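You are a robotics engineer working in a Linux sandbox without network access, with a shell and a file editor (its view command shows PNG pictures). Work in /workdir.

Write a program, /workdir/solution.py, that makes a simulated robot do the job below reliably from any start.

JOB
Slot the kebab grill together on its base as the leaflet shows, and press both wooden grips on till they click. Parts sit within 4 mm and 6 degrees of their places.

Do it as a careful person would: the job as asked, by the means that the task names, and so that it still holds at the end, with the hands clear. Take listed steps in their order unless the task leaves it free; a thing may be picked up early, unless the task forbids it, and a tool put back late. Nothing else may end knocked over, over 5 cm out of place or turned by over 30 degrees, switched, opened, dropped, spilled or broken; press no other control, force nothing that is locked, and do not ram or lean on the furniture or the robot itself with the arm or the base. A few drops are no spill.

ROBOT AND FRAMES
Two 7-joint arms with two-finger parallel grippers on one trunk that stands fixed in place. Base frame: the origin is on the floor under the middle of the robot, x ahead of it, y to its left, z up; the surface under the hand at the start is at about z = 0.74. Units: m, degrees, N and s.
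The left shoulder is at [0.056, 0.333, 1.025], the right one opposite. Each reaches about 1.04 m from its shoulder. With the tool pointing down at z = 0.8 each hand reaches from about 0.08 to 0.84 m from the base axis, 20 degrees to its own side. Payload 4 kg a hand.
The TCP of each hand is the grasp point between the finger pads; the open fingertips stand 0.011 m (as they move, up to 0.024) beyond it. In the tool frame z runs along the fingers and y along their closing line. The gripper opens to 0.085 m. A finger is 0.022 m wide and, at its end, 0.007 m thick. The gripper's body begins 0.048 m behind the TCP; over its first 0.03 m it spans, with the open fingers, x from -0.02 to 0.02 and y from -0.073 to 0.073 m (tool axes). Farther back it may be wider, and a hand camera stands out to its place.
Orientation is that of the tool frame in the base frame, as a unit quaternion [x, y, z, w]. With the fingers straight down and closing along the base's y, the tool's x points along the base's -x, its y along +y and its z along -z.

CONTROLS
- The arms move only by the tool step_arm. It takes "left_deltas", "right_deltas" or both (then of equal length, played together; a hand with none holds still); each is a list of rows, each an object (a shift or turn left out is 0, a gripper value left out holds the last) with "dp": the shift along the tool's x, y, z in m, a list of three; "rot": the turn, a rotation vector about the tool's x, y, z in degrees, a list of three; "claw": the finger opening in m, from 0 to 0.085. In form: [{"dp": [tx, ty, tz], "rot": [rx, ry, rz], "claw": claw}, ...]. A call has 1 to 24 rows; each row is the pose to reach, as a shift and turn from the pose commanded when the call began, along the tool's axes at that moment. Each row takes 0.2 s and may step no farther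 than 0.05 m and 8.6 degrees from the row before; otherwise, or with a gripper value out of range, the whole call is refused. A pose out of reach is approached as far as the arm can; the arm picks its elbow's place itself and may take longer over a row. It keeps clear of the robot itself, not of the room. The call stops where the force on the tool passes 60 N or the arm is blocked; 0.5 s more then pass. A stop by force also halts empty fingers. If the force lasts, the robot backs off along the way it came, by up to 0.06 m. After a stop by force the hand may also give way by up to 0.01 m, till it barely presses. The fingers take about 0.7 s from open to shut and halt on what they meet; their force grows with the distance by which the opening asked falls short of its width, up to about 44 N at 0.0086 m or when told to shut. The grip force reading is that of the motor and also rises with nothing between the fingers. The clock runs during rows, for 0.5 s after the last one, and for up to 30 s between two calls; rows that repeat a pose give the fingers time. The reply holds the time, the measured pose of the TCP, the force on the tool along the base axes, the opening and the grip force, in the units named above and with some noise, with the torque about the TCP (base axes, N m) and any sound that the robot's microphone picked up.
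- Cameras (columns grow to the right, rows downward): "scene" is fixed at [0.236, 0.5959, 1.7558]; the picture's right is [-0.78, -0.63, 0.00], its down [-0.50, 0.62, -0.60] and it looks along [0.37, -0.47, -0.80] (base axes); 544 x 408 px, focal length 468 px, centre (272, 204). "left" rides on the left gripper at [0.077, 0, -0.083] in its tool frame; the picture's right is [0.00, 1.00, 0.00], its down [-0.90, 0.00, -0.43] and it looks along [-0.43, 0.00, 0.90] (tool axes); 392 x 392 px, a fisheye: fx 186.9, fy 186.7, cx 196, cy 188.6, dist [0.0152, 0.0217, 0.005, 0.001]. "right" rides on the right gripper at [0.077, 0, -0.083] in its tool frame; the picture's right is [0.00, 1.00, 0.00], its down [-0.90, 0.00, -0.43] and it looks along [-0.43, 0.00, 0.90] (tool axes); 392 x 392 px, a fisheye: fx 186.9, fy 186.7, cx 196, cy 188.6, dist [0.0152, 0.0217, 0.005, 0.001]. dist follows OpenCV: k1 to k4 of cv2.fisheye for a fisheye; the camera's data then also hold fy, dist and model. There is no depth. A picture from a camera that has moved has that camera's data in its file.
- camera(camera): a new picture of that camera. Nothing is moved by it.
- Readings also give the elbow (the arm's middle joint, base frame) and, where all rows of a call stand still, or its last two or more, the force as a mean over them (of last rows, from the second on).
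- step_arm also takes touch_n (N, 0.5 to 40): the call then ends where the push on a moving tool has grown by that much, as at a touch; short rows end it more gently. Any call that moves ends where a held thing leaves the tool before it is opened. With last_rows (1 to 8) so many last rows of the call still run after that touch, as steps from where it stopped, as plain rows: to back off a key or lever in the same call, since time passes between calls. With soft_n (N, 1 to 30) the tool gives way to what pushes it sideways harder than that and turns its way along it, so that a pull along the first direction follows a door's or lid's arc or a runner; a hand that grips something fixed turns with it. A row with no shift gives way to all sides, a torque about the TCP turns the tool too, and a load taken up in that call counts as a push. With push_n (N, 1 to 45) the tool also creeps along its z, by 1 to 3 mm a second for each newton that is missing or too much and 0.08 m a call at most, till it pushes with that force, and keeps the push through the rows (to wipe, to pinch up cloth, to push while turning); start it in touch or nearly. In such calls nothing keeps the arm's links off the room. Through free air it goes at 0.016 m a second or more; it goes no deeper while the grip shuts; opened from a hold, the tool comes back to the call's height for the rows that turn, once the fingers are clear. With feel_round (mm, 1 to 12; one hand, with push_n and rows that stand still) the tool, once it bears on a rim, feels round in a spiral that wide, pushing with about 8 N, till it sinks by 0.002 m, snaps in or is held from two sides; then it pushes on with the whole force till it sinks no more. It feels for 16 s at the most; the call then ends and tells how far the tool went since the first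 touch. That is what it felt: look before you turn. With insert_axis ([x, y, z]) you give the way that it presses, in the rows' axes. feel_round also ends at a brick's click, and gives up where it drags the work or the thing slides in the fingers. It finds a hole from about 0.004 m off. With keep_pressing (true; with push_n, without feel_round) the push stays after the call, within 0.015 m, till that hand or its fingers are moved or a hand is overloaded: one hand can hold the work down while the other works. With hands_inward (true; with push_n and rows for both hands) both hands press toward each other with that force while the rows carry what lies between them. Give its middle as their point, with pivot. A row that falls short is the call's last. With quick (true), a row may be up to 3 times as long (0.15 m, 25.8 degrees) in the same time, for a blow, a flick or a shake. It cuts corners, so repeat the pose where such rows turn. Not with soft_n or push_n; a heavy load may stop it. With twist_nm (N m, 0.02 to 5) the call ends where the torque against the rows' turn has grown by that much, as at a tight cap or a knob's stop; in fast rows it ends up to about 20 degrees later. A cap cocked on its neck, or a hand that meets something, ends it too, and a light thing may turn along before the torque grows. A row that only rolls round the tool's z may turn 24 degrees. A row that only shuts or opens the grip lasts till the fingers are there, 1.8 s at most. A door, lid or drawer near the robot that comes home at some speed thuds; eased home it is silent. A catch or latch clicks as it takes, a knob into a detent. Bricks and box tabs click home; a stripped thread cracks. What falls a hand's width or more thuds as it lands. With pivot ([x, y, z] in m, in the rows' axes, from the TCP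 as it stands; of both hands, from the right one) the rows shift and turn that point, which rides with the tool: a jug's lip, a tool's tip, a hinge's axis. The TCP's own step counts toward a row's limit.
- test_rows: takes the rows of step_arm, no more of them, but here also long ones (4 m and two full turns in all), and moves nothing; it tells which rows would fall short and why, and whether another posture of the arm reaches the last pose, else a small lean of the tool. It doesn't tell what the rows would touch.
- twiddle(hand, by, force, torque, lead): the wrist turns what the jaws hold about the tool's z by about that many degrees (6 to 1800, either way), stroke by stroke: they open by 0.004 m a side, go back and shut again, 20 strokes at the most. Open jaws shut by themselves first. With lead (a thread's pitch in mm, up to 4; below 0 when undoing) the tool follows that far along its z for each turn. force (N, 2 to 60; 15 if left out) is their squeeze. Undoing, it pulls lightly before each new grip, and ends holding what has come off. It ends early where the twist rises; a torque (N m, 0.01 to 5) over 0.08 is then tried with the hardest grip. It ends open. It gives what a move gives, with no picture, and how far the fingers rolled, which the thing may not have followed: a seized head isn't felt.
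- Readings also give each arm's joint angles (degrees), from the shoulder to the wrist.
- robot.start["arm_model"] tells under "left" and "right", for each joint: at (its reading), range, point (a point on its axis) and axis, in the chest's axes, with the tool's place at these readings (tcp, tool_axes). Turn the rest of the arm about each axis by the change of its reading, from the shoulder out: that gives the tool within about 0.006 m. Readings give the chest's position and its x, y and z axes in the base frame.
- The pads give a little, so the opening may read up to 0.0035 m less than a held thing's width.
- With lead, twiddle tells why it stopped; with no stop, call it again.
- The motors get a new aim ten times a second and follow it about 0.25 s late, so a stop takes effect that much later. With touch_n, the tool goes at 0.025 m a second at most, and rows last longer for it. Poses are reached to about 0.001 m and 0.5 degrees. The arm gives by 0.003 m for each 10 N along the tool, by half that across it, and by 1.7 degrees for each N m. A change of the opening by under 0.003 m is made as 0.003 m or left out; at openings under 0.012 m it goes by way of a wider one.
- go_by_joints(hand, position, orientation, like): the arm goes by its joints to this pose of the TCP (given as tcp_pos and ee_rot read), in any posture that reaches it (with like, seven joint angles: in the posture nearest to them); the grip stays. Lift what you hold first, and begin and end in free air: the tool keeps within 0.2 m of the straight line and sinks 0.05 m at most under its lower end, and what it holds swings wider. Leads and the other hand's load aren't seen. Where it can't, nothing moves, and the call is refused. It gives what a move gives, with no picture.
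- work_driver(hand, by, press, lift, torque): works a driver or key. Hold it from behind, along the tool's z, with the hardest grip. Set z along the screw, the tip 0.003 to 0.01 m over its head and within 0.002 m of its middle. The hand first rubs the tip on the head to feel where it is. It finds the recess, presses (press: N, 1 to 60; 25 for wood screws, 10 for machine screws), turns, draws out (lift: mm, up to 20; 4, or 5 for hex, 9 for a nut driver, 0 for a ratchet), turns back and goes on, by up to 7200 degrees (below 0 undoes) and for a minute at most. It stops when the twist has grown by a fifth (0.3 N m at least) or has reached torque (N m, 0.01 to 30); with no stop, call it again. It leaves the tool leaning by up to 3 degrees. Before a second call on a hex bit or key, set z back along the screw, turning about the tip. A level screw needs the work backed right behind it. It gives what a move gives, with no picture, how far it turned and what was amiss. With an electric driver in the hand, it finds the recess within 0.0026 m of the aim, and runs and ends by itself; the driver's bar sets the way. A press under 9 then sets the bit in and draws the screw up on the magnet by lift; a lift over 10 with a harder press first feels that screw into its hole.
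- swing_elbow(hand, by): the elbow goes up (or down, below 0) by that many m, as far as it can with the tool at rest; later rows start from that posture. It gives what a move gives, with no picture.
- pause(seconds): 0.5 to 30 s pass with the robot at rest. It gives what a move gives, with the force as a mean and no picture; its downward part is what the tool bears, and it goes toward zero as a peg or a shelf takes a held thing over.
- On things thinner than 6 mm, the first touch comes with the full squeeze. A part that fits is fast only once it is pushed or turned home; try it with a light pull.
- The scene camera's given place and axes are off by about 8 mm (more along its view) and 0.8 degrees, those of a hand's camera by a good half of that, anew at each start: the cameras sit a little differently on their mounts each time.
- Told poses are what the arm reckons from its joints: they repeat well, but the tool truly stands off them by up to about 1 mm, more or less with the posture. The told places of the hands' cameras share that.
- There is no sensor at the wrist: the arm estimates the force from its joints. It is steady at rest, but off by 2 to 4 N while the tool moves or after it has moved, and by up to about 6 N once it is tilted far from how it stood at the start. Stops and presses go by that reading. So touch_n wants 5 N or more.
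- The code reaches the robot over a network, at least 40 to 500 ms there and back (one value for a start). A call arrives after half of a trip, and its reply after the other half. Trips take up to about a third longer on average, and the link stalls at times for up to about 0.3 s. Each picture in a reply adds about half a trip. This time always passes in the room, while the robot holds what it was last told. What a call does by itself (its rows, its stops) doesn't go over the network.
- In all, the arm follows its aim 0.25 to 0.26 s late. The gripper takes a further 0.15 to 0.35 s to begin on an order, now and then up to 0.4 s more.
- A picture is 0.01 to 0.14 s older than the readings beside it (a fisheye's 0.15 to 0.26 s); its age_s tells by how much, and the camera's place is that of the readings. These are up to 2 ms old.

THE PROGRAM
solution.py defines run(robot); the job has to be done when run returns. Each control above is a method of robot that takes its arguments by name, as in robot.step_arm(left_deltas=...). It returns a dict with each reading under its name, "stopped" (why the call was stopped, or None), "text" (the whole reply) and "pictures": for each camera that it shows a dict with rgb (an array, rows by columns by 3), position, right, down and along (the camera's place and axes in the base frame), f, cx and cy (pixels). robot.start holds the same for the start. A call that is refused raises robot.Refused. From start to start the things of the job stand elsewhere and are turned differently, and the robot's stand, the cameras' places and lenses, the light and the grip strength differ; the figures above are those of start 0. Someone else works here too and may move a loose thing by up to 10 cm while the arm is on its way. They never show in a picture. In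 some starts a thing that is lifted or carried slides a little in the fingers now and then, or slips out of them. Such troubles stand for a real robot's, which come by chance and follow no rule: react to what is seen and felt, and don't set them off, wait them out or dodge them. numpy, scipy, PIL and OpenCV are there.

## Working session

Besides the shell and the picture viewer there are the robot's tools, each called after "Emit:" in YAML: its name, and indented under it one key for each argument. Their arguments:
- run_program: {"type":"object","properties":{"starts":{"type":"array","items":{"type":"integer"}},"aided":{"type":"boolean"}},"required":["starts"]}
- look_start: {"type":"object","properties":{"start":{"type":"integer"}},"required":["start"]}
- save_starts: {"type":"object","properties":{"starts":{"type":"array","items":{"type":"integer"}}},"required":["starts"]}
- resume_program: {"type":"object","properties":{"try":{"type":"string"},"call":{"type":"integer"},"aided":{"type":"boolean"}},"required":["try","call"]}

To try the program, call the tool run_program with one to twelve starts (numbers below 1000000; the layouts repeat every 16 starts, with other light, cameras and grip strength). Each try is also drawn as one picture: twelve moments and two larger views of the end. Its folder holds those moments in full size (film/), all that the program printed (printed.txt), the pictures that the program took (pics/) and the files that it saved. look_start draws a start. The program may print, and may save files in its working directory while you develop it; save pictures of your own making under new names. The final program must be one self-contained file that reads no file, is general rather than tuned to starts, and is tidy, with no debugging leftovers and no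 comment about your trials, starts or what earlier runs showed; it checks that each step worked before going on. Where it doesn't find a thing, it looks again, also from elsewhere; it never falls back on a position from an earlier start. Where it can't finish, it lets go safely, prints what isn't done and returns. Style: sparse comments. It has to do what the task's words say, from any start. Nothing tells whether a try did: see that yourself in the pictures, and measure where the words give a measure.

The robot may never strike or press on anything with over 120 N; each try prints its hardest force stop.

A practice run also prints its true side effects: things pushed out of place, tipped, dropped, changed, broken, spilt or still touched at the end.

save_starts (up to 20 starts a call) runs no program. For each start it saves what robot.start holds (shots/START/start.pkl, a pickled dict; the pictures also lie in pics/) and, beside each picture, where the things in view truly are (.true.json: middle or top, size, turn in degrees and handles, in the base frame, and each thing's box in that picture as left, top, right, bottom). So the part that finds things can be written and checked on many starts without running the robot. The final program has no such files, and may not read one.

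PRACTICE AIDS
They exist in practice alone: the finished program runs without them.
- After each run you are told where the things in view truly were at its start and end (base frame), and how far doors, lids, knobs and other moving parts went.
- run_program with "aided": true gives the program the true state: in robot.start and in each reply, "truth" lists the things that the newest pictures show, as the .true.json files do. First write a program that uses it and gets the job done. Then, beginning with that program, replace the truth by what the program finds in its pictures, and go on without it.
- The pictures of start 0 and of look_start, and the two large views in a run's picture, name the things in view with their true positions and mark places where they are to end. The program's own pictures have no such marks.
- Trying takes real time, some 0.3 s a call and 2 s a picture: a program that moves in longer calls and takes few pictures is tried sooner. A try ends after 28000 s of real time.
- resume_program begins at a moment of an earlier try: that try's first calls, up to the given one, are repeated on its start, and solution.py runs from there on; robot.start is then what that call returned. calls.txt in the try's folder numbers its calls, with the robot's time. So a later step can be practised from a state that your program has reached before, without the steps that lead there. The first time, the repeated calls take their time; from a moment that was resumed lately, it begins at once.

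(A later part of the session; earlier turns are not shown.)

```bash
cd /workdir && cat src/g_hand.py
```

```text
# Taking, carrying and fitting one part

# back: whence the hand comes. felt: the fingertips go on till they touch what lies under them.
Hold = collections.namedtuple('Hold', 'cost tool width opening back felt', defaults=[Z, False])
# hover and mouths: the heights over its place at which a part is sighted, and where it can catch (mm).
# nudges: shifts to try where it catches (mm). slide: how far it may sit off in the fingers.
Handling = collections.namedtuple('Handling', 'holds hover mouths nudges slide')


def holds(x, y, z, yaw, leans, width, opening, cost=0.0, spare=2.0):
    """Tool poses that put the pads on one spot of a part, the fingertips clear of the table. Lengths in mm."""
    found = []
    for lean in leans:
        sin, cos = math.sin(math.radians(lean)), math.cos(math.radians(lean))
        height = max(z * MM, fingertip(width * MM) * cos + 0.011 * abs(sin) + spare * MM)
        tool = flat(x * MM, y * MM, 0, yaw) * Pose([-0.012 * sin, 0, height], aim(0, lean))
        found.append(Hold(cost + abs(lean) / 20, tool, width * MM, opening * MM))
    return found


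def flat_holds(xs, z, yaw, depths, width, opening, cants=(0,)):
    """Pinches of a plate with the hand over its face and the fingertips so deep past its middle."""
    for x, turn, lean, cant, depth in itertools.product(xs, (0, 180), (0, -15, 15, -30, 30), cants, depths):
        R = rv(-90 * X) @ aim(yaw + turn, lean) @ rv(cant * X)
        deep = depth - 11 * abs(R[1, 0]) * (depth < 2) + width / 2 * abs(R[1, 1]) * math.cos(math.radians(cant))
        span = (width * math.cos(math.radians(cant)) + 3 * abs(R[1, 1])) * MM
        tool = Pose(MM * np.array([x, 0, z]), R) * Pose((deep * MM / -R[1, 2] - fingertip(span)) * Z)
        cost = (abs(lean) + abs(cant)) / 10 + (max(depths) - depth) / 5
        yield Hold(cost, tool, span, opening * MM, -R[:, 2], True)


def face_holds(shape, *spots):
    """Pinches of a plate by its faces, at spots given by x, z and the turn from up to outward."""
    for (x, z, out), turn, yaw in itertools.product(spots, (-40, -20, 0, 20, 40), (0, 180)):
        tool = Pose(MM * np.array([x, 0, z]), rv((out + turn) * Y) @ aim(yaw))
        yield Hold(15 * norm(tool.t - shape.middle) + abs(turn) / 40, tool, 3 * MM, 24 * MM, -tool.R[:, 2])


CROSS = np.array([(1, 0), (-1, 0), (0, 1), (0, -1)])
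PLATE_SLIDE = 4, 0.3, 4, 0.25, 3, 0.2
SLIDES, SWINGS = ([Pose([x * MM, 0, z * MM], rv(pitch * Y)) for x, z, pitch in lattice(*spans)] for spans in (
    (range(-12, 13, 3), range(-28, 3, 2), range(-15, 16, 3)), ((-6, 0, 6), (-12, -6, 0, 6), range(0, 360, 4))))
WIRE_SPOTS = [(x, y, abs(x) / 12 + abs(y) / 40) for x, y in lattice((0, -18, 18, -34, 34), (0, -26.35, 26.35, -52.7, 52.7))]
WIRE_HOLDS = [hold for x, y, cost in WIRE_SPOTS for hold in holds(x, y, 0, 0, [0], 56.2, 70, cost + 0.3, 0.7)]
DEEP_HOLDS = [hold for x, y, cost in WIRE_SPOTS for hold in holds(x, y, 0, 0, range(-30, 31, 15), 56.2, 70, cost, -7)]
HANDLING = {
    END: Handling(holds(0, 0, 134, 0, range(0, 41, 10), 3, 28), 40, (24, 18),
                  [(1.3, 0), (-1.3, 0), (2.6, 0), (-2.6, 0)], PLATE_SLIDE),
    SIDE: Handling([hold for x in (0, -20, 20) for hold in holds(x, 0, 64, 0, range(0, 36, 7), 3, 28, abs(x) / 5)],
                   88, (74, 40, 34), [(0, 1), (0, -1), (1.5, 0), (-1.5, 0)], PLATE_SLIDE),
    COAL: Handling(holds(0, 0, 36, 0, range(0, 31, 10), 3, 30), 120, (107, 77), 2 * CROSS, (4, 0.5, 3, 0.7, 3, 0.5)),
    GRID: Handling(WIRE_HOLDS + DEEP_HOLDS, 44, (34,), 3 * CROSS, (2, 0.3, 1, 0.4, 1.5, 0.3)),
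    GRIP: Handling(holds(0, 0, 27, 0, range(0, 51, 10), 22, 46), 27, (15,),
                   [(0, 0.8), (0, -0.8), (2.5, 0), (-2.5, 0)], (1, 0.3, 2, 0.5, 0.6, 0.3))}

FACE_HOLDS = {END: [*face_holds(END, (0, 140, 0), (76, 100, 45), (76, 70, 90), (76, 40, 90), (70, 12, 135), (0, 32, 180))],
              SIDE: [*face_holds(SIDE, (0, 70, 0), (60, 70, 0), (100, 70, 0), (132, 68, 45), (132, 40, 90),
                                 (60, 10, 180), (0, 10, 180))]}
FLAT_HOLDS = {END: [*flat_holds((-40, 40), 41, 0, [-2], 3, 20), *flat_holds([0], 142, 90, (1.5, 7, 13), 50, 70)],
              SIDE: [*flat_holds((-20, 20, -45, 45, -70, 70, -95, 95), 40, 0, (2.5, 7, 13), 80, 85, (0, -10, 10, -20, 20))]}


class Way:
    """One way to take a part: the arm, the part's pose in the tool and the fingers' openings."""

    def __init__(self, cost, arm, part, tool, hold):
        self.cost, self.arm, self.part = cost, arm, part
        self.width, self.opening, self.felt = hold.width, hold.opening, hold.felt
        self.held, self.back = tool.inv() * part.pose, hold.tool.R.T @ hold.back
        depth = fingertip(hold.width) - 0.004 if hold.felt else 0.012
        self.pads = Pose(depth * Z, np.column_stack([np.cross(Y, self.back), Y, self.back]))
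        self.origin = self.goal = None

    def tool(self, pose=None, off=0.0):
        return (pose or self.part.pose) * self.held.inv() * Pose(off * self.back)

    def twist(self, pose):
        """The lever with which the part's weight turns it between the pads."""
        tool = self.tool(pose)
        return np.cross(pose(self.part.shape.middle) - tool(self.pads.t), -Z) @ tool.R[:, 1]

    def lifted(self):
        """The same hold once the part has swung as far as its weight takes it."""
        way, tool = copy.copy(self), self.tool()
        braced = self.felt and self.width < 0.01
        if abs(self.twist(self.part.pose)) > (0.048 if braced else 0.028):
            while abs(twist := way.twist(tool * way.held)) > 0.012:
                way.held = way.pads * Pose(R=rv(math.copysign(2, twist) * Y)) * way.pads.inv() * way.held
        return way

    @property
    def loaded(self):
        return self.arm.gap > max(self.width - 0.0045, 0.001)

    @property
    def gripped(self):
        return self.loaded and self.arm.gap < self.width + min(self.width - 0.001, 0.0045)


def cheapest(options):
    return min((option for option in options if option[0] < math.inf), key=lambda option: option[0], default=None)


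class Hands(Bench):
    def __init__(self, robot):
        super().__init__(robot)
        self.way, self.misses, self.spot, self.setbacks = None, [], None, 0

    def ways(self, part, choice=None, obstacles=None):
        obstacles = self.besides(part) if obstacles is None else obstacles
        frame = footing(part)
        for hold, turn in itertools.product(choice or HANDLING[part.shape].holds, TURNS):
            tool = frame * turn * hold.tool
            strains = [arm.strain(tool, tool.shifted(0.025 * Z)) for arm in self.arms]
            stages = [(tool, hold.opening), (tool.shifted(0.003 * hold.felt * Z), hold.width),
                      (frame * turn * hold.tool.shifted(0.04 * hold.back), hold.opening)]
            clear = min(strains) < math.inf and min(hand_room(*stage, obstacles) for stage in stages)
            if clear > 0.001:
                cost = hold.cost + max(0.012 / clear - 0.8, 0) + sum(tool.near(miss, 0.015, 15) for miss in self.misses)
                yield from (Way(cost + strain, arm, part, tool, hold)
                            for arm, strain in zip(self.arms, strains) if strain < math.inf)

    def fitting(self, ways, pose):
        """Cost, way and half turn that bring a part to this pose most easily."""
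        options = []
        for way, turn in itertools.product(ways, TURNS):
            seat = way.tool(pose * turn)
            hover = seat.shifted(HANDLING[way.part.shape].hover * MM * Z)
            options.append((way.cost + way.arm.strain(seat, hover), way, turn))
        return cheapest(options) or (math.inf, None, None)

    def lookout(self, way):
        """A pose of the hand at which its camera has the part in clear view."""
        options = []
        for turn, lean, y in itertools.product((0, -40, 40), (0, 15, 30), (-0.11, 0.11)):
            R = aim(way.tool().yaw + turn, lean)
            aside = centre(way.part) + y * R[:, 1]
            tool = Pose(aside + R[:, 2] * (CLEAR + 0.05 - aside[2]) / R[2, 2], R)
            span = norm(way.arm.stretch(tool))
            options.append((min(way.arm.strain(tool), 9) + (abs(turn) + lean) / 60 + 2 * abs(span - 0.5), tool))
        return cheapest(options)[1]

    def sight(self, way):
        """Looks at the part from above and from close by; gives the pose over it, unless it lies otherwise."""
        arm, part, reckoned = way.arm, way.part, way.part.pose
        self.other(arm).park()
        arm.travel(self.lookout(way), way.opening)
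        views = [self.look(arm)]
        self.locate(part, views)
        if not part.pose.near(reckoned, 0.015, 10):
            return None
        reckoned, rise = part.pose, (way.held(part.shape.rim) @ way.back).max() + 0.045
        arm.travel(way.tool(off=rise))
        views.append(self.look(arm))
        there = self.track(part, views[1:]) > 0.5 and part.pose.near(reckoned, 0.008, 5)
        if there:
            self.track(part, views)
        else:
            self.misses.append(way.tool(reckoned))
            part.chain[0].renew(reckoned)
        if part.shape is GRIP and not on_end(part):
            rolled = rolled_right(views, part, self.besides(part))
            if there or rolled.score > 0.6:
                part.chain[0].renew(rolled.pose)
        return way.tool(off=rise) if there and part.pose.near(reckoned, 0.01, 20) else None

    def take(self, way):
        self.way, arm = way, way.arm
        over = self.sight(way)
        if not over:
            return False
        tool = way.tool()
        arm.go(over, exact=True)
        arm.move(way.tool(off=-0.006 if way.felt else 0.003), step=0.005, touch_n=6 if way.felt else 9)
        if arm.pose.near(tool, 0.007, 3):
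            if not way.felt:
                arm.go(tool, exact=True)
            arm.claw(max(way.width - 0.009, 0))
            if way.gripped:
                way.origin = tool
                return True
            arm.claw(way.opening)
        self.misses.append(tool)
        arm.go(over)
        return False

    def lift(self, way):
        """Draws a part clear of what it rests on; one that wedges in the rack is pulled another way."""
        start, up = way.arm.pose, footing(way.part).R[:, 2]
        swing = max(TABLE - (start * way.held)(way.part.shape.rim)[:, 2].min(), 0)
        self.loose.remove(way.part)
        for direction in (up, Z, 2 * Z - up) if up[2] > 0.85 else (Z, Z):
            if way.arm.move(start.shifted(0.025 * direction + swing * Z), step=0.008):
                return
        raise Trouble(f'the {way.part.shape.name} is stuck')

    def carry(self, way, goal, height=None):
        arm, part = way.arm, way.part
        if part in self.loose:
            self.lift(way)
        load = np.concatenate([way.held(part.shape.rim), hand(Pose(), way.width)])
        hang = max(-(load @ tool.R[2]).min() for tool in (arm.pose, goal))
        if part.shape in FACE_HOLDS and angle(arm.pose.R[:, 2], goal.R[:, 2]) > 50:
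            arm.jump(goal, CLEAR + hang)
        arm.cross(goal, height or CLEAR + max(hang, 0.04), step=0.03)
        if not way.loaded:
            raise Trouble(f'the {part.shape.name} was lost on the way')

    def release(self, way, opening):
        way.origin = None
        way.arm.claw(opening)

    def vantage(self, way, seat, hover):
        """Where the free hand sees the held part and its place side on, clear of the working arm."""
        watcher, target = self.other(way.arm), (seat * way.held)(way.part.shape.middle)
        worker = np.concatenate([way.arm.outline(tool) for tool in (seat, hover)])
        options = []
        for bearing, distance, side in itertools.product(range(0, 360, 10), (0.16, 0.2, 0.24, 0.3), (-90, 90)):
            out = rz(bearing) @ X
            R = rv(np.cross(Z, out) * 20) @ aim(bearing + side)
            tool = Pose(at(target + distance * out + 0.04 * rz(bearing - side) @ X, CLEAR + 0.04), R)
            cost = watcher.strain(tool) + 4 * abs(np.cross(out, seat.R[:, 1])[2]) + 15 * distance + max(out[0], 0) * 4
            if cost < math.inf:
                clear = norm(watcher.outline(tool)[:, None] - worker, axis=2).min()
                options.append((cost + max(0.17 - clear, 0) * 100 if clear > 0.135 else math.inf, tool))
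        if not cheapest(options):
            raise Trouble('the free hand cannot get a view of the place')
        return cheapest(options)[1]

    def aimed_place(self, shape, place):
        """Where a part has to go as the end plates really stand."""
        nominal = self.base.pose * place
        if shape is END:
            return nominal
        ends = [self.fitted[socket].pose for socket in PLACES[END]]
        height = {SIDE: 0.1, COAL: 0.11, GRID: 0.07, GRIP: 0.15}[shape] * Z
        if shape is GRIP:
            end = ends[PLACES[GRIP].index(place)]
            return flat(*end(height)[:2], nominal.t[2], end.yaw)
        a, b = (end(height) for end in ends)
        return flat(*((a + b) / 2)[:2], self.base.pose.t[2], heading(b - a)) * place

    def watch(self, arm, *held):
        """Pictures from both hands, with the grill refitted to them."""
        views = [self.look(arm), self.look(self.other(arm))]
        views[1].tool.renew(views[1].tool.pose, (1.5, 1.5, 1.5, 0.3, 0.3, 0.3))
        self.locate(self.base, views, held)
        return views

    def hanging(self, way, views):
        """The held part, wherever it has slid between the pads; the first view is that of its own hand."""
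        shape, tumbled, pads, tool, tries = way.part.shape, way.part.tumbled, way.pads, views[0].tool, []
        slack = (4, 1, 4, 2, 3, 1) if way.felt else HANDLING[shape].slide
        slides = SLIDES + SWINGS * (tumbled and shape in FACE_HOLDS)
        poses = [tool.pose * pads * slid * pads.inv() * way.held for slid in slides]
        match = edge_match(views, shape, np.array([p.R for p in poses]), np.array([p.t for p in poses]), tumbled)
        for slid in [Pose()] + [slides[k] for k in np.argsort(-match)[:24:3]]:
            part = Body(shape, tool, Link(pads * slid, slack), Link(pads.inv() * way.held), tumbled=tumbled)
            refit(views, [part], self.besides())
            part.rating = part.score - 0.1 * bool(tries)
            tries.append(part)
        part = max(tries, key=lambda body: body.rating)
        if part.score < (0.3 if shape is GRIP else 0.5):
            raise Trouble(f'the {shape.name} hangs askew in the fingers')
        return part

    def gauge(self, way, place, turn):
        """Sees how the part sits in the fingers; gives the tool pose at which it is home."""
        arm, shape = way.arm, way.part.shape
        views = self.watch(arm, fixed(shape, arm.pose * way.held))
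        part = self.hanging(way, views)
        fit(views, [part, loosen(self.base, 4, 2), *self.fitted.values()], self.loose, reaches=(4, 2.5, 2))
        way.held = views[0].tool.pose.inv() * part.pose
        return arm.pose * views[0].tool.pose.inv() * way.tool(self.aimed_place(shape, place) * turn)

    def lower(self, way, seat):
        """Feels the part down into its place in small steps; where it catches, tries again a little aside."""
        arm, handling = way.arm, HANDLING[way.part.shape]
        nudges = [(seat * way.held).R @ at(nudge, 0) * MM for nudge in handling.nudges]
        height, aside = handling.mouths[0] + 6, np.zeros(3)
        arm.go(seat.shifted((height + 2) * MM * Z), step=0.01, exact=True)
        arm.shift(-2 * MM * Z)
        free = arm.push
        while height > 0:
            ahead = max(mouth for mouth in (*handling.mouths, 3) if mouth < height + 9)
            step = np.clip(height - ahead - 3, 2, 8)
            arm.shift(-step * MM * Z)
            height -= step
            if arm.push - free > 3.5:
                stands = (arm.pose.t[2] - seat.t[2]) / MM
                if stands <= 9 or not nudges:
                    return stands <= 9
                rise = 7 + max(stands - height, 0)
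                arm.shift(rise * MM * Z)
                arm.shift(nudges[0] - aside)
                arm.shift(-2 * MM * Z)
                height, aside = height + rise - 2, nudges.pop(0)
        return True

    def insert(self, way, place):
        """Brings the held part over its place and into it, watched by the other hand."""
        arm, watcher, up = way.arm, self.other(way.arm), HANDLING[way.part.shape].hover * MM * Z
        turn = self.fitting([way], self.base.pose * place)[2] or Pose()
        seat = way.tool(self.base.pose * place * turn)
        for _ in range(6):
            hover = seat.shifted(up)
            if not all(arm.eased(tool).near(tool, 1, 1) for tool in (seat, hover)):
                raise Trouble('the grill is out of reach')
            if way.part in self.loose or not hover.near(arm.pose, 0.025, 12):
                watcher.park()
                self.carry(way, hover)
                watcher.travel(self.vantage(way, seat, hover), 0.0)
            arm.go(hover, step=0.01, exact=True)
            seat = self.gauge(way, place, turn)
            if seat.shifted(up).near(hover, 0.006, 2):
                base = self.base.pose
                if self.lower(way, seat) and self.watch(arm) and base.near(self.base.pose, 0.008, 3):
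                    return
                arm.go(raised(arm.pose, hover.t[2]), step=0.005)
        raise Trouble(f'the {way.part.shape.name} does not go in')

    def press(self, arm, limit):
        """Pushes straight down, harder and harder, till the grip clicks."""
        start, free, arm.heard = arm.pose, arm.push, ''
        for _ in range(30):
            if 'snap' in arm.heard or arm.push - free > limit or arm.pose.t[2] < start.t[2] - 0.012:
                break
            arm.shift(at(0.5 * (start.t - arm.pose.t), -0.002))
        arm.shift(max(arm.push - free, 0) * 0.0004 * Z)
        return 'snap' in arm.heard

    def install(self, way, place):
        arm, shape = way.arm, way.part.shape
        self.insert(way, place)
        if shape is GRIP and self.press(arm, 30):
            self.clicked.add(place)
        self.release(way, way.width + 0.014)
        arm.go(raised(arm.pose, CLEAR + 0.04), step=0.02, exact=True)
        self.enter(shape, place)
        self.watch(arm)
        if not self.confirm(place, 0.6 if shape is GRID else 0.4):
            raise Trouble(f'the {shape.name} does not sit right')
        self.other(arm).park()

    def click(self, place):
        """Presses a grip home with shut fingers."""
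        top = self.fitted[place].pose(0.026 * Z)
        options = []
        for arm, head, lean in itertools.product(self.arms, range(0, 360, 15), (0, 15, 30, 45)):
            R = aim(head, lean)
            tool = Pose(top - R @ [-0.011 * (lean > 0), 0, fingertip(0)], R)
            options.append((min(arm.strain(tool, tool.shifted(0.02 * Z)), 99) + lean / 10, arm, tool))
        _, arm, tool = cheapest(options)
        self.other(arm).park()
        arm.travel(tool.shifted(0.03 * Z), 0.0)
        arm.sink(tool)
        clicked = self.press(arm, 48)
        arm.go(tool.shifted(0.04 * Z))
        if not clicked:
            raise Trouble('a grip did not click')
        self.clicked.add(place)

    def let_go(self):
        """Puts back what is still held and parks both hands."""
        way, self.way = self.way, None
        if way:
            with contextlib.suppress(Trouble, self.robot.Refused):
                self.other(way.arm).park()
                if way.origin and way.loaded:
                    self.misses.append(way.origin)
                    self.carry(way, way.origin.shifted(0.05 * Z))
                    way.arm.go(way.origin.shifted(0.02 * Z), step=0.008)
                    way.arm.sink(way.origin)
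            self.spot = centre(way.part) if way.part in self.loose else way.arm.pose.t
            self.doubtful.append(way.part)
            if way.origin and way.loaded:
                self.release(way, way.opening)
        for arm in self.arms:
            with contextlib.suppress(Trouble, self.robot.Refused):
                arm.park()
```

```bash
cd /workdir && cat src/h_job.py; cat dev/z_log.py
```

```text
# The job

RIM_HOLDS = [hold for spot in [(x, y, 42, 0) for x in range(-80, 81, 20) for y in (-88.4, 88.4)]
             + [(x, y, 42, 90) for x in (-148.5, 148.5) for y in (-20, 0, 20)]
             for hold in holds(*spot, (0, 15, 30, 45), 3, 24)]
HANDLE_HOLDS = [hold for x in (-76.6, 76.6) for hold in holds(x, 0, 40, 90, (0, 15, 30, 45), 13, 35)]
ROLL_HOLDS = holds(0, 0, 0, 90, [-25], 76, 85)
TOPPLE_HOLDS = holds(7, 0, 55, 0, [-25], 24, 46) + holds(0, 7, 55, 90, [-25], 24, 46)
PASSES = lattice((0.48, 0.58), (-0.1, 0.05, 0.2), range(0, 360, 30), (0, -25, 25, -50, 50), (0, -45, 45, -90, 90))


def grip_holds(grip):
    """All holds that serve to move a grip about, also where it lies close to something."""
    if on_end(grip):
        return holds(0, 0, 68, 0, range(0, 46, 15), 24, 42) + holds(0, 0, 68, 90, range(0, 46, 15), 24, 42)
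    width = 26 if 45 < grip.pose.tilt < 135 else 22
    return (holds(0, 0, 27, 0, range(0, 51, 10), width, 46) + holds(0, 0, 0, 90, range(-30, 46, 15), 76, 85, 3)
            + [hold for x in (-24, 24) for hold in holds(x, 0, 27, 0, range(-45, 46, 15), width, 40, 3)])


class Job(Hands):
    def spots(self, grip, obstacles):
        """Free poses for a grip on the table as it is rolled now: roomy, near and well away from the edge first."""
        found = []
        for point in lattice(np.arange(0.3, 0.72, 0.025), np.arange(-0.5, 0.35, 0.025)):
            depth = cv2.pointPolygonTest(self.ground, tuple(point), True)
            clear = room(at(point, TABLE + 0.02)[None], obstacles)
            if depth > 0.02 and clear > 0.03:
                found.append((0.3 * norm(point - centre(grip)[:2]) - 3 * min(clear, 0.12) - min(depth, 0.12), *point))
        for (_, x, y), yaw in itertools.product(sorted(found), range(0, 360, 30)):
            pose = flat(x, y, TABLE, yaw) * footing(grip).inv() * grip.pose
            if room(pose(GRIP.hull), obstacles) > 0.018:
                yield fixed(GRIP, pose)

    def setting(self, grip, wanted, obstacles):
        """A way to move a grip to a spot that is as wanted, else to one that both arms reach."""
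        def shared(spot):
            return len({way.arm for way in self.ways(spot, grip_holds(spot)[:6], obstacles) if way.cost < 1.5}) == 2

        ways = sorted(self.ways(grip, grip_holds(grip)), key=lambda way: way.cost)[:6]
        for test in (wanted, shared) if ways else ():
            for spot in self.spots(grip, obstacles):
                able = [way for way in ways if way.arm.strain(way.tool(spot.pose)) < 1.5]
                for way in able if able and test(spot) else ():
                    if hand_room(way.tool(spot.pose), way.opening, self.besides(grip)) > 0.008:
                        way.goal = spot.pose
                        return way
        return None

    def rolling(self, grip, obstacles, limit=2.0):
        """A way to give a grip a quarter turn toward upright."""
        options = []
        for way in () if grip.tumbled else self.ways(grip, TOPPLE_HOLDS if on_end(grip) else ROLL_HOLDS, obstacles):
            forward = rz(way.tool().yaw) @ X
            R = rv(90 * np.cross(forward, Z)) @ grip.pose.R
            way.goal = Pose(at(centre(grip) - R @ GRIP.middle, TABLE - (GRIP.rim @ R[2]).min()), R)
            tools = way.tool(), way.tool(way.goal), way.tool(way.goal).shifted(0.04 * Z)
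            cost = way.arm.strain(*tools)
            if (forward @ grip.pose.R[:, 2] > -0.5 and cost < limit
                    and min(hand_room(tool, way.opening, obstacles) for tool in tools) > 0.03):
                options.append((cost + way.cost, way))
        return options and cheapest(options)[1]

    def headroom(self, way, goal):
        """The lowest height at which hand and grip pass everything on their way."""
        arm, obstacles = way.arm, self.besides(way.part)
        for height in np.arange(max(arm.pose.t[2], goal.t[2]) + 0.03, CLEAR + 0.05, 0.015):
            tools = map(arm.eased, arm.path(raised(arm.pose, height), raised(goal, height), 0.02))
            if all(min(hand_room(tool, way.width, obstacles), room((tool * way.held)(GRIP.hull), obstacles)) > 0.018
                   for tool in tools):
                return height
        return None

    def relay(self, way):
        """Puts a grip down again at the way's goal."""
        if self.take(way):
            arm, goal = way.arm, way.tool(way.goal)
            self.carry(way, goal.shifted(0.02 * Z), self.headroom(way, goal))
            arm.sink(goal)
            self.release(way, way.opening)
            self.loose.append(fixed(GRIP, way.goal))
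            arm.go(arm.pose.shifted(0.04 * Z), step=0.02)

    def advance_grip(self):
        """Fits a grip that stands upright in reach, or else brings one a step nearer to that."""
        def fitting(grip):
            options = [(*self.fitting(self.ways(grip, obstacles=obstacles), self.base.pose * place), place)
                       for place in self.vacant(GRIP)]
            return cheapest(option for option in options if option[0] < 7)

        for grip in sorted(self.lying(GRIP)[::-1], key=lambda grip: grip.pose.tilt > 45):
            obstacles = self.besides(grip)
            if grip.pose.tilt > 45:
                way = self.rolling(grip, obstacles) or self.setting(
                    grip, lambda spot: self.rolling(spot, obstacles, 0.8), obstacles)
            elif option := fitting(grip):
                return self.take(option[1]) and self.install(option[1], option[3])
            else:
                way = self.setting(grip, fitting, obstacles)
            if way:
                return self.relay(way)
        raise Trouble('no grip is in reach')

    def worst_strain(self, base, ways):
        """The strain of the hardest step that is left, were the base at this pose."""
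        worst = 0.0
        for shape, parts in ways.items():
            table = [[self.fitting(part, base * place)[0] for place in self.vacant(shape)] for part in parts]
            worst = max(worst, min(max((row[k] for k, row in enumerate(rows)), default=0)
                                   for rows in itertools.permutations(table)))
            if worst == math.inf:
                break
        return worst

    def nearer(self, part, strain, obstacles):
        """If the strain is too much where a part lies, the nearest free pose at which it is not."""
        options = [(strain(part.pose) - 0.7, None)]
        for d in sorted(lattice(np.arange(-0.2, 0.021, 0.01), np.arange(-0.1, 0.101, 0.01), [0]), key=norm):
            if options[-1][0] < 2.2 + 10 * norm(d):
                break
            goal = part.pose.shifted(d)
            if norm(d) > 0.015 and room(goal(part.shape.hull), obstacles) > 0.012:
                options.append((strain(goal) + 10 * norm(d), goal))
        return (cheapest(options) or [None, None])[1]

    def base_goal(self):
        ways = {shape: [list(self.ways(part, obstacles=[])) for part in self.lying(shape)] for shape in (END, SIDE, COAL)}
        for shape, choice in (GRID, WIRE_HOLDS), (GRIP, HANDLING[GRIP].holds):
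            anywhere = [Way(hold.cost, self.arms[1], fixed(shape, Pose()), hold.tool, hold) for hold in choice]
            ways[shape] = [anywhere] * len(PLACES[shape])
        for part in itertools.chain(*ways.values()):
            least = min((way.cost for way in part), default=0)
            for way in part:
                way.cost = 0.5 * (way.cost - least)
        obstacles = [body for body in self.besides(*self.grill) if body.shape is not GRIP]
        return self.nearer(self.base, lambda pose: self.worst_strain(pose, ways), obstacles)

    def grid_goal(self, grid):
        def strain(pose):
            return min((way.cost for way in self.ways(fixed(GRID, pose), WIRE_HOLDS, [])), default=math.inf)

        return grid.pose.t[2] < TABLE + 0.005 and grid.pose.tilt < 3 and self.nearer(grid, strain, self.besides(grid))

    def drag(self, part, goal, choice):
        """Slides a part straight to the goal, pinching it where the pull passes near its middle."""
        pull, options = at(goal.t - part.pose.t, 0), []
        for way in self.ways(part, choice):
            lever = way.tool()(way.pads.t) - centre(part)
            options.append((way.cost + way.arm.strain(way.tool(goal)) + 60 * abs(np.cross(lever, pull)[2]) / norm(pull)
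                            + (lever @ pull < 0), way))
        if not cheapest(options):
            raise Trouble(f'the {part.shape.name} is out of reach')
        _, way = cheapest(options)
        if self.take(way):
            arm, start = way.arm, way.arm.pose
            try:
                arm.go(start.shifted(pull), step=0.008, touch_n=40)
            finally:
                part.chain[0].renew(arm.pose * start.inv() * part.pose)
                self.release(way, way.opening)
            arm.travel(self.lookout(way))
            self.locate(part, [self.look(arm)])

    def recentre(self, place):
        offset, grid = self.offset(place), fixed(GRID, self.fitted.pop(place).pose)
        try:
            self.drag(grid, grid.pose.shifted(-offset), WIRE_HOLDS)
        finally:
            self.enter(GRID, place)
        self.watch(self.way.arm)

    def make_room(self):
        """One step toward having the base in reach and no grip in its way; true once that is so."""
        goal = self.base_goal()
        swept = [fixed(BASE, Pose(t, self.base.pose.R))
                 for t in np.linspace(self.base.pose.t, (goal or self.base.pose).t, 4)]
        built = [fixed(shape, swept[-1].pose * place) for shape in PLACES for place in PLACES[shape]]

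        def clear(grip):
            ways = self.ways(grip, grip_holds(grip), [swept[-1], *built, *self.furniture])
            return room(grip.pose(GRIP.hull), swept) > (0.015 if goal else 0) and any(way.cost < 2.5 for way in ways)

        for grip in self.lying(GRIP):
            way = not clear(grip) and self.setting(grip, clear, swept + built + self.besides(grip))
            if way:
                return self.relay(way)
        return not goal or self.drag(self.base, goal, RIM_HOLDS)

    def placing(self, ways):
        """Cost, way and vacant place of the easiest fitting of a plate that is held over its middle."""
        options = [(*self.fitting([way], self.base.pose * place)[:2], place) for way in ways
                   if way.held.R[2, 2] < -0.6 and abs(way.held.inv().t[0]) < 0.04 for place in self.vacant(way.part.shape)]
        return cheapest(options) or (math.inf, None, None)

    def passing(self, way):
        """Cost and way for the other hand to take a held plate over, at a pose in the air."""
        def effort(way, pose):
            tool, twist = way.tool(pose), abs(way.twist(pose))
            if twist > 0.025:
                return math.inf
            return way.arm.strain(tool, way.tool(pose, 0.09)) + 60 * twist + (angle(tool.R[:, 2], -Z) / 70) ** 2

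        shape, taker, takings, options = way.part.shape, self.other(way.arm), [], []
        giver = KDTree(hand(way.held.inv(), way.opening))
        for hold, turn in itertools.product(HANDLING[shape].holds + FACE_HOLDS[shape], TURNS):
            onward = Way(hold.cost, taker, fixed(shape, Pose()), turn * hold.tool, hold)
            clear = min(giver.query(hand(onward.tool(off=off), hold.opening))[0].min() for off in (0, 0.03, 0.06))
            if clear > 0.008:
                takings.append((min(self.placing([onward])[0], 15 + hold.cost) + 200 * max(0.02 - clear, 0), onward))
        takings = sorted(takings, key=lambda taking: taking[0])[:8]
        for x, y, yaw, tip, spin in PASSES:
            R = rz(yaw) @ rv(tip * X) @ rv(spin * Y)
            pose = Pose([x, y, CLEAR - (shape.rim @ R[2]).min()] - at(R @ shape.middle, 0), R)
            tool, strain = way.tool(pose), effort(way, pose)
            for cost, onward in takings if strain < 6 else ():
                cost, other = cost + strain + effort(onward, pose), onward.tool(pose)
                if cost < math.inf:
                    clear = norm(way.arm.outline(tool)[3:, None] - taker.outline(other)[3:], axis=2).min()
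                    crossed = max(0, 0.1 + way.arm.side * (tool.R[1, 2] - other.R[1, 2]))
                    options.append((5 + cost + 5 * crossed if clear > 0.135 else math.inf, onward, pose))
        cost, onward, pose = cheapest(options) or (math.inf, None, None)
        if onward:
            onward.part = Body(shape, Link(pose), tumbled=True)
        return cost, onward

    def hand_over(self, way, onward):
        """Gives the way in which the plate is held afterward: the old one if it has swung in the fingers."""
        giver, taker, part, reckoned = way.arm, onward.arm, onward.part, way.held
        taker.park()
        self.carry(way, way.tool(part.pose))
        taker.travel(onward.tool(off=0.1), onward.opening)
        part.chain[0].renew(self.hanging(way, [self.look(giver), self.look(taker)]).pose)
        way.held = giver.pose.inv() * part.pose
        if not way.held.near(reckoned, 0.012, 8):
            return way
        taker.go(onward.tool(off=0.06), onward.tool(), step=0.008)
        taker.claw(0.0)
        if not onward.gripped:
            taker.claw(onward.opening)
            taker.go(onward.tool(off=0.1), step=0.008)
            raise Trouble(f'the {part.shape.name} could not be handed over')
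        onward.origin = onward.tool(flat(*way.origin.t[:2], TABLE + 0.03, part.pose.yaw))
        self.release(way, way.opening)
        self.way = onward
        giver.go(giver.pose * Pose(0.1 * way.back), step=0.01)
        return onward

    def rescuing(self, part):
        """The way to take a fallen plate that leads to its place most easily."""
        ways = list(self.ways(part, FACE_HOLDS[part.shape] + FLAT_HOLDS[part.shape]))
        for way in ways:
            way.cost += 60 * abs(way.twist(part.pose)) + 3 * (way.lifted().held is not way.held)
        return cheapest((way.cost + min(self.placing([way.lifted()])[0], self.passing(way.lifted())[0]), way)
                        for way in sorted(ways, key=lambda way: way.cost)[:10])

    def rescue(self, way):
        """Takes a fallen plate as it lies and passes it from hand to hand till it can be fitted."""
        if not self.take(way):
            return None
        way.held = way.lifted().held
        way.origin = way.origin.shifted(max(TABLE - (way.origin * way.held)(way.part.shape.rim)[:, 2].min(), 0) * Z)
        for _ in range(5):
            (cost, _, place), (detour, onward) = self.placing([way]), self.passing(way)
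            if cost < detour:
                return self.install(way, place)
            if onward:
                way = self.hand_over(way, onward)
        raise Trouble(f'the {way.part.shape.name} cannot be brought into a fitting hold')

    def step(self):
        """Does the next thing that the leaflet calls for, or what has to come before it."""
        if self.astray:
            return self.recentre(*self.astray)
        if self.unclicked:
            return self.click(self.unclicked[0])
        shape = next(shape for shape in PLACES if self.vacant(shape))
        parts, places = self.lying(shape), self.vacant(shape)
        if len(parts) < (len(places) if self.setbacks < 3 and shape is not GRIP else 1):
            raise Trouble(f'the {shape.name} is not to be seen')
        if not self.fitted and not self.make_room():
            return None
        if shape is GRIP:
            return self.advance_grip()
        if shape is GRID and (goal := self.grid_goal(*parts)):
            return self.drag(*parts, goal, HANDLE_HOLDS)
        for part in parts if shape in FACE_HOLDS else ():
            if part.tumbled and self.placing(self.ways(part))[0] > 8 and (option := self.rescuing(part)):
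                return self.rescue(option[1])
        table = {(part, place): self.fitting(self.ways(part), self.base.pose * place) for part in parts for place in places}
        options = []
        for (part, place), (cost, way, _) in table.items():
            rest = sum(min(table[key][0], 20) for key in table if not {part, place} & {*key})
            blocked = room((self.base.pose * place)(shape.hull), [p for p in self.loose if p is not part]) < 0.005
            options.append((cost + rest + 30 * blocked - 9 * part.tumbled, way, place))
        if not cheapest(options):
            raise Trouble(f'the {shape.name} is out of reach')
        _, way, place = cheapest(options)
        return self.take(way) and self.install(way, place)

    def undone(self):
        return ([f'{shape.name} not fitted' for shape in PLACES for _ in self.vacant(shape)]
                + ['wire grid off its place'] * len(self.astray)
                + ['wooden grip not clicked home'] * len(self.unclicked))

    def work(self, attempt):
        views = self.tour(attempt)
        if self.ground is None:
            self.survey(views)
        else:
            self.review(views, around(self.spot, 0.14 + 0.04 * self.setbacks) if self.spot is not None else AREA)
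        idle = 0
        while left := self.undone():
            self.step()
            idle += 1
            if self.undone() != left:
                idle = self.setbacks = 0
            elif idle > 12:
                raise Trouble('the work makes no headway')


def run(robot):
    job = Job(robot)
    for attempt in itertools.count():
        try:
            job.work(attempt)
        except Exception as trouble:
            job.setbacks += 1
            print(f'Setback: {trouble}')
        finally:
            job.let_go()
        if not job.undone() or job.setbacks > 6 or attempt > 30:
            break
    print('Not done: ' + ', '.join(job.undone()) if job.undone() else 'The grill is put together.')


# ---- development logging ----
import pickle as _pk, traceback as _tb, time as _time
np.set_printoptions(suppress=True, linewidth=220, precision=4)
_S = {'shots': [], 'log': open('log.txt', 'w'), 'job': None, 'truth': [], 'depth': 0, 'events': []}
_NAMES = {'grill base': BASE, 'grill end plate': END, 'grill side plate': SIDE, 'charcoal plate': COAL, 'wire grid': GRID, 'wooden grip': GRIP}
class Enough(BaseException): pass
def _now(): return _S['job'].arms[0].readings['time'] if _S['job'] else 0
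def L(*a):
    print('%6.1f' % _now(), ' ' * _S['depth'], *a, file=_S['log'], flush=True)
def _err(body):
    T = [t for t in _S['truth'] if _NAMES.get(t['name']) is body.shape]
    if not T: return ''
    t = min(T, key=lambda t: norm(centre(body) - t['centre']))
    return 'err %s t%.0f/%.0f' % (((centre(body) - t['centre']) * 1000).round(1), t['tilt'], body.pose.tilt)
def _show(x):
    if isinstance(x, Body): return '%s%s y%.0f' % (x.shape.name[:4], centre(x).round(3), x.pose.yaw)
    if isinstance(x, Way): return '%s %s lean%.0f c%.1f' % (x.arm.name, _show(x.part) + ' w%.0f ' % (x.width * 1000) + _show(x.goal), angle(x.tool().R[:, 2], -Z), x.cost)
    if isinstance(x, Pose): return 'P%s y%.0f' % (x.t.round(3), x.yaw)
    if isinstance(x, (bool, np.bool_)): return str(x)
    if isinstance(x, float): return '%.2f' % x
    return ''
def _wrap(cls, name, after=None, quiet=False):
    if not hasattr(cls, name): return
    f = getattr(cls, name)
    def g(self, *a, **k):
        if not quiet: L('>' + name, *[_show(x) for x in a])
        _S['depth'] += 1; t0 = _time.process_time()
        try: r = f(self, *a, **k)
        except Trouble as e:
            L('TROUBLE in', name, e); raise
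        finally: _S['depth'] -= 1
        if after: after(self, r, *a)
        elif r is not None: L('<' + name, _show(r), 'cpu %.0f' % (_time.process_time() - t0))
        return r
    setattr(cls, name, g)
_call = Arm.call
def _logged_call(self, control, **k):
    try: return _call(self, control, **k)
    finally:
        extra = [l for l in self.readings['text'].split('\n') if l and not l.startswith(('time', 'left', 'right', 'chest'))]
        if extra: L('  *', self.name, self.pose.t, 'F', self.read('ft_force'), 'gap', self.gap, [e[:160] for e in extra], self.read('joint angles').round())
Arm.call = _logged_call
_follow = Arm.follow
def _logged_follow(self, poses, *a, **k):
    p0 = self.pose; r = _follow(self, poses, *a, **k)
    if not r and 'touch_n' not in k: L('  * SHORT', self.name, 'from', p0.t, 'to', poses[-1].t, poses[-1].R[:, 2].round(2), 'at', self.pose.t, self.pose.R[:, 2].round(2), 'off %.1f' % norm(rotvec(self.pose.R.T @ poses[-1].R)), len(poses), self.read('joint angles').round(), self.posture(poses[-1]).round())
    return r
Arm.follow = _logged_follow
def _look(self, arm):
    rep = self.robot.camera(camera=arm.name); d = dict(rep['pictures'][arm.name])
    d.update(cam=arm.name, truth=rep.get('truth'), tag='%.0f' % _now(), mount=(arm.mount.pose.t, arm.mount.pose.R),
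             state={k: v for k, v in arm.readings.items() if k not in ('arm_model', 'pictures', 'text', 'truth')},
             bodies=[(b.shape.name, b.pose.t, b.pose.R) for b in self.besides()])
    if _S['shots'] and _S['shots'][-1]['tag'] == d['tag']: _S['truth'] = _S['truth'] + (d['truth'] or [])
    else: _S['truth'] = d['truth'] or []
    _S['shots'].append(d)
    v = View(d, arm.mount, [(a.pose, a.gap) for a in (arm, self.other(arm))]); v.n = len(_S['shots']) - 1
    return v
Bench.look = _look
_fit = fit
def fit(views, bodies, *a, **k):
    _fit(views, bodies, *a, **k); _S['last'] = bodies
    for v in views:
        _S['shots'][v.n]['fit'] = ((v.pose.t, v.pose.R), [(b.shape.name, b.pose.t, b.pose.R) for b in bodies])
def _scores(bs): return ' '.join('%s %.2f/%d' % (b.shape.name[:4], b.score, b.seen) for b in bs)
def _after_gauge(self, seat, way, place, turn):
    d = way.arm.pose * way.held; g = seat * way.held; slid = way.first.inv() * way.held if hasattr(way, 'first') else Pose()
    L('gauge #%d' % (len(_S['shots']) - 2), 'off', ((d.inv() * g).t * 1000).round(1), rotvec(d.R.T @ g.R).round(2), 'slid', (slid.t * 1000).round(1), rotvec(slid.R).round(1), _scores(_S['last']), _err(_S['last'][0]))
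def _after_take(self, ok, way):
    if ok: way.first = way.held; L('<take', _show(way), 'gap', way.arm.gap, 'force', way.arm.read('grip_force'), 'span %.3f' % norm(way.arm.stretch(way.arm.pose)), way.arm.read('joint angles').round())
    else: L('<take none', len(self.misses), 'gap', way.arm.gap)
def _after_track(self, r, part, views, *a):
    L('track', [v.n for v in views][:3], _show(part), _scores(_S['last']), _err(part),
      *(['play'] + [(b.chain[1].x * b.chain[1].sigma * [1e3, 1e3, 1e3, 1, 1, 1]).round(1) for b in list(self.fitted.values())[-2:]] if part is self.base else []))
def _after_survey(self, r):
    for b in self.grill + self.loose: L('  ', _show(b), '%.2f' % b.score, _err(b))
_shift = Arm.shift
def _logged_shift(self, d):
    p = self.pose.t; _shift(self, d)
    _S.setdefault('steps', []).append('%.1f:%.1f%s' % ((self.pose.t[2] - 0.74) * 1000, self.push, '' if norm(d[:2]) < 5e-4 else '~'))
Arm.shift = _logged_shift
def _after_steps(self, r, *a):
    L('steps', r, ' '.join(_S.pop('steps', [])), *(['seat %.1f' % ((a[1].t[2] - 0.74) * 1000), 'F', a[0].arm.read('ft_force')] if len(a) > 1 and isinstance(a[1], Pose) else []))
_wrap(Bench, 'survey', lambda s, r, v: _after_survey(s, r)); _wrap(Bench, 'review', lambda s, r, *a: _after_survey(s, r)); _wrap(Bench, 'track', _after_track, True)
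_wrap(Bench, 'find', lambda s, r, sh, *a: s.ground is not None and L('find', sh.name, r and (_show(r), '%.2f' % r.rating, _err(r))), True)
_wrap(Bench, 'find_fallen', lambda s, r, sh, *a: L('fallen', sh.name, r and (_show(r), '%.2f' % r.rating, r.tumbled, _err(r))), True)
_wrap(Hands, 'take', _after_take, True); _wrap(Hands, 'gauge', _after_gauge, True); _wrap(Hands, 'lower', _after_steps, True); _wrap(Hands, 'press', _after_steps, True)
for _n in ('base_goal', 'vantage', 'headroom'): _wrap(Job, _n, None, True)
for _n in 'install click relay drag recentre let_go rescue hand_over'.split(): _wrap(Job, _n)
_work = Job.work
def _logged_work(self, *a):
    try: _work(self, *a)
    except Exception as e:
        isinstance(e, Trouble) or L('BUG', _tb.format_exc()[-900:]); L('SETBACK', repr(e), _truth_now(self.robot) if _S['truth'] else ''); raise
Job.work = _logged_work
def _truth_now(robot):
    return [(t['name'][-10:], t['centre'], t['yaw'], t['tilt']) for t in robot.camera(camera='scene').get('truth') or [] if t['name'] in _NAMES]
_rolled = rolled_right
def rolled_right(views, grip, others):
    b = _rolled(views, grip, others); L('rolled', 'cap', b.pose.R[:, 2].round(2), 'rating %.2f' % b.rating, [(t['yaw'], t['tilt']) for t in _S['truth'] if t['name'] == 'wooden grip' and norm(centre(b) - t['centre']) < .02][:1]); return b
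_init = Bench.__init__
def _logged_init(self, robot): _init(self, robot); _S['job'] = self
Bench.__init__ = _logged_init
_tour = Bench.tour
def _logged_tour(self, n):
    r = _tour(self, n); _S['truth'] = [t for d in _S['shots'][-8:] for t in d['truth'] or []]; L('tour', len(_S['shots']) - 8); return r
Bench.tour = _logged_tour
def _verdict(robot):
    T = {}
    for c in ('left', 'right', 'scene'):
        for t in robot.camera(camera=c).get('truth') or []:
            if t['name'] in _NAMES: T[t['name'], tuple(t['centre'])] = t
    base = [t for t in T.values() if t['name'] == 'grill base']
    if not base: return
    B = flat(*base[0]['centre'][:2], TABLE, base[0]['yaw']); out = []; worst = 0
    for t in T.values():
        sh = _NAMES[t['name']]
        if sh is BASE: continue
        e = min((B.inv()(t['centre']) - p(sh.middle) for p in PLACES[sh]), key=norm) * 1000
        worst = max(worst, norm(e)); out.append('%s%s' % (sh.name[:4], e.round().astype(int)) + (' t%d' % t['tilt'] if t['tilt'] > 1 else ''))
    L('VERDICT', 'OK' if worst < 4 and len(out) == 8 else 'BAD', len(out), 'worst %.1f' % worst, *out)
_run = run
def run(robot):
    try: _run(robot)
    except Enough: L('ENOUGH')
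    except Exception:
        L(' < '.join(l.strip() for l in _tb.format_exc().splitlines()[::-1] if l.startswith('    ') and '^' not in l and '~' not in l and 'try:' not in l)[:500], _tb.format_exc().splitlines()[-1]); print(_tb.format_exc().splitlines()[-1])
    finally:
        if _S['truth']: _verdict(robot)
        _pk.dump(_S['shots'], open('shots.pkl', 'wb'))
```

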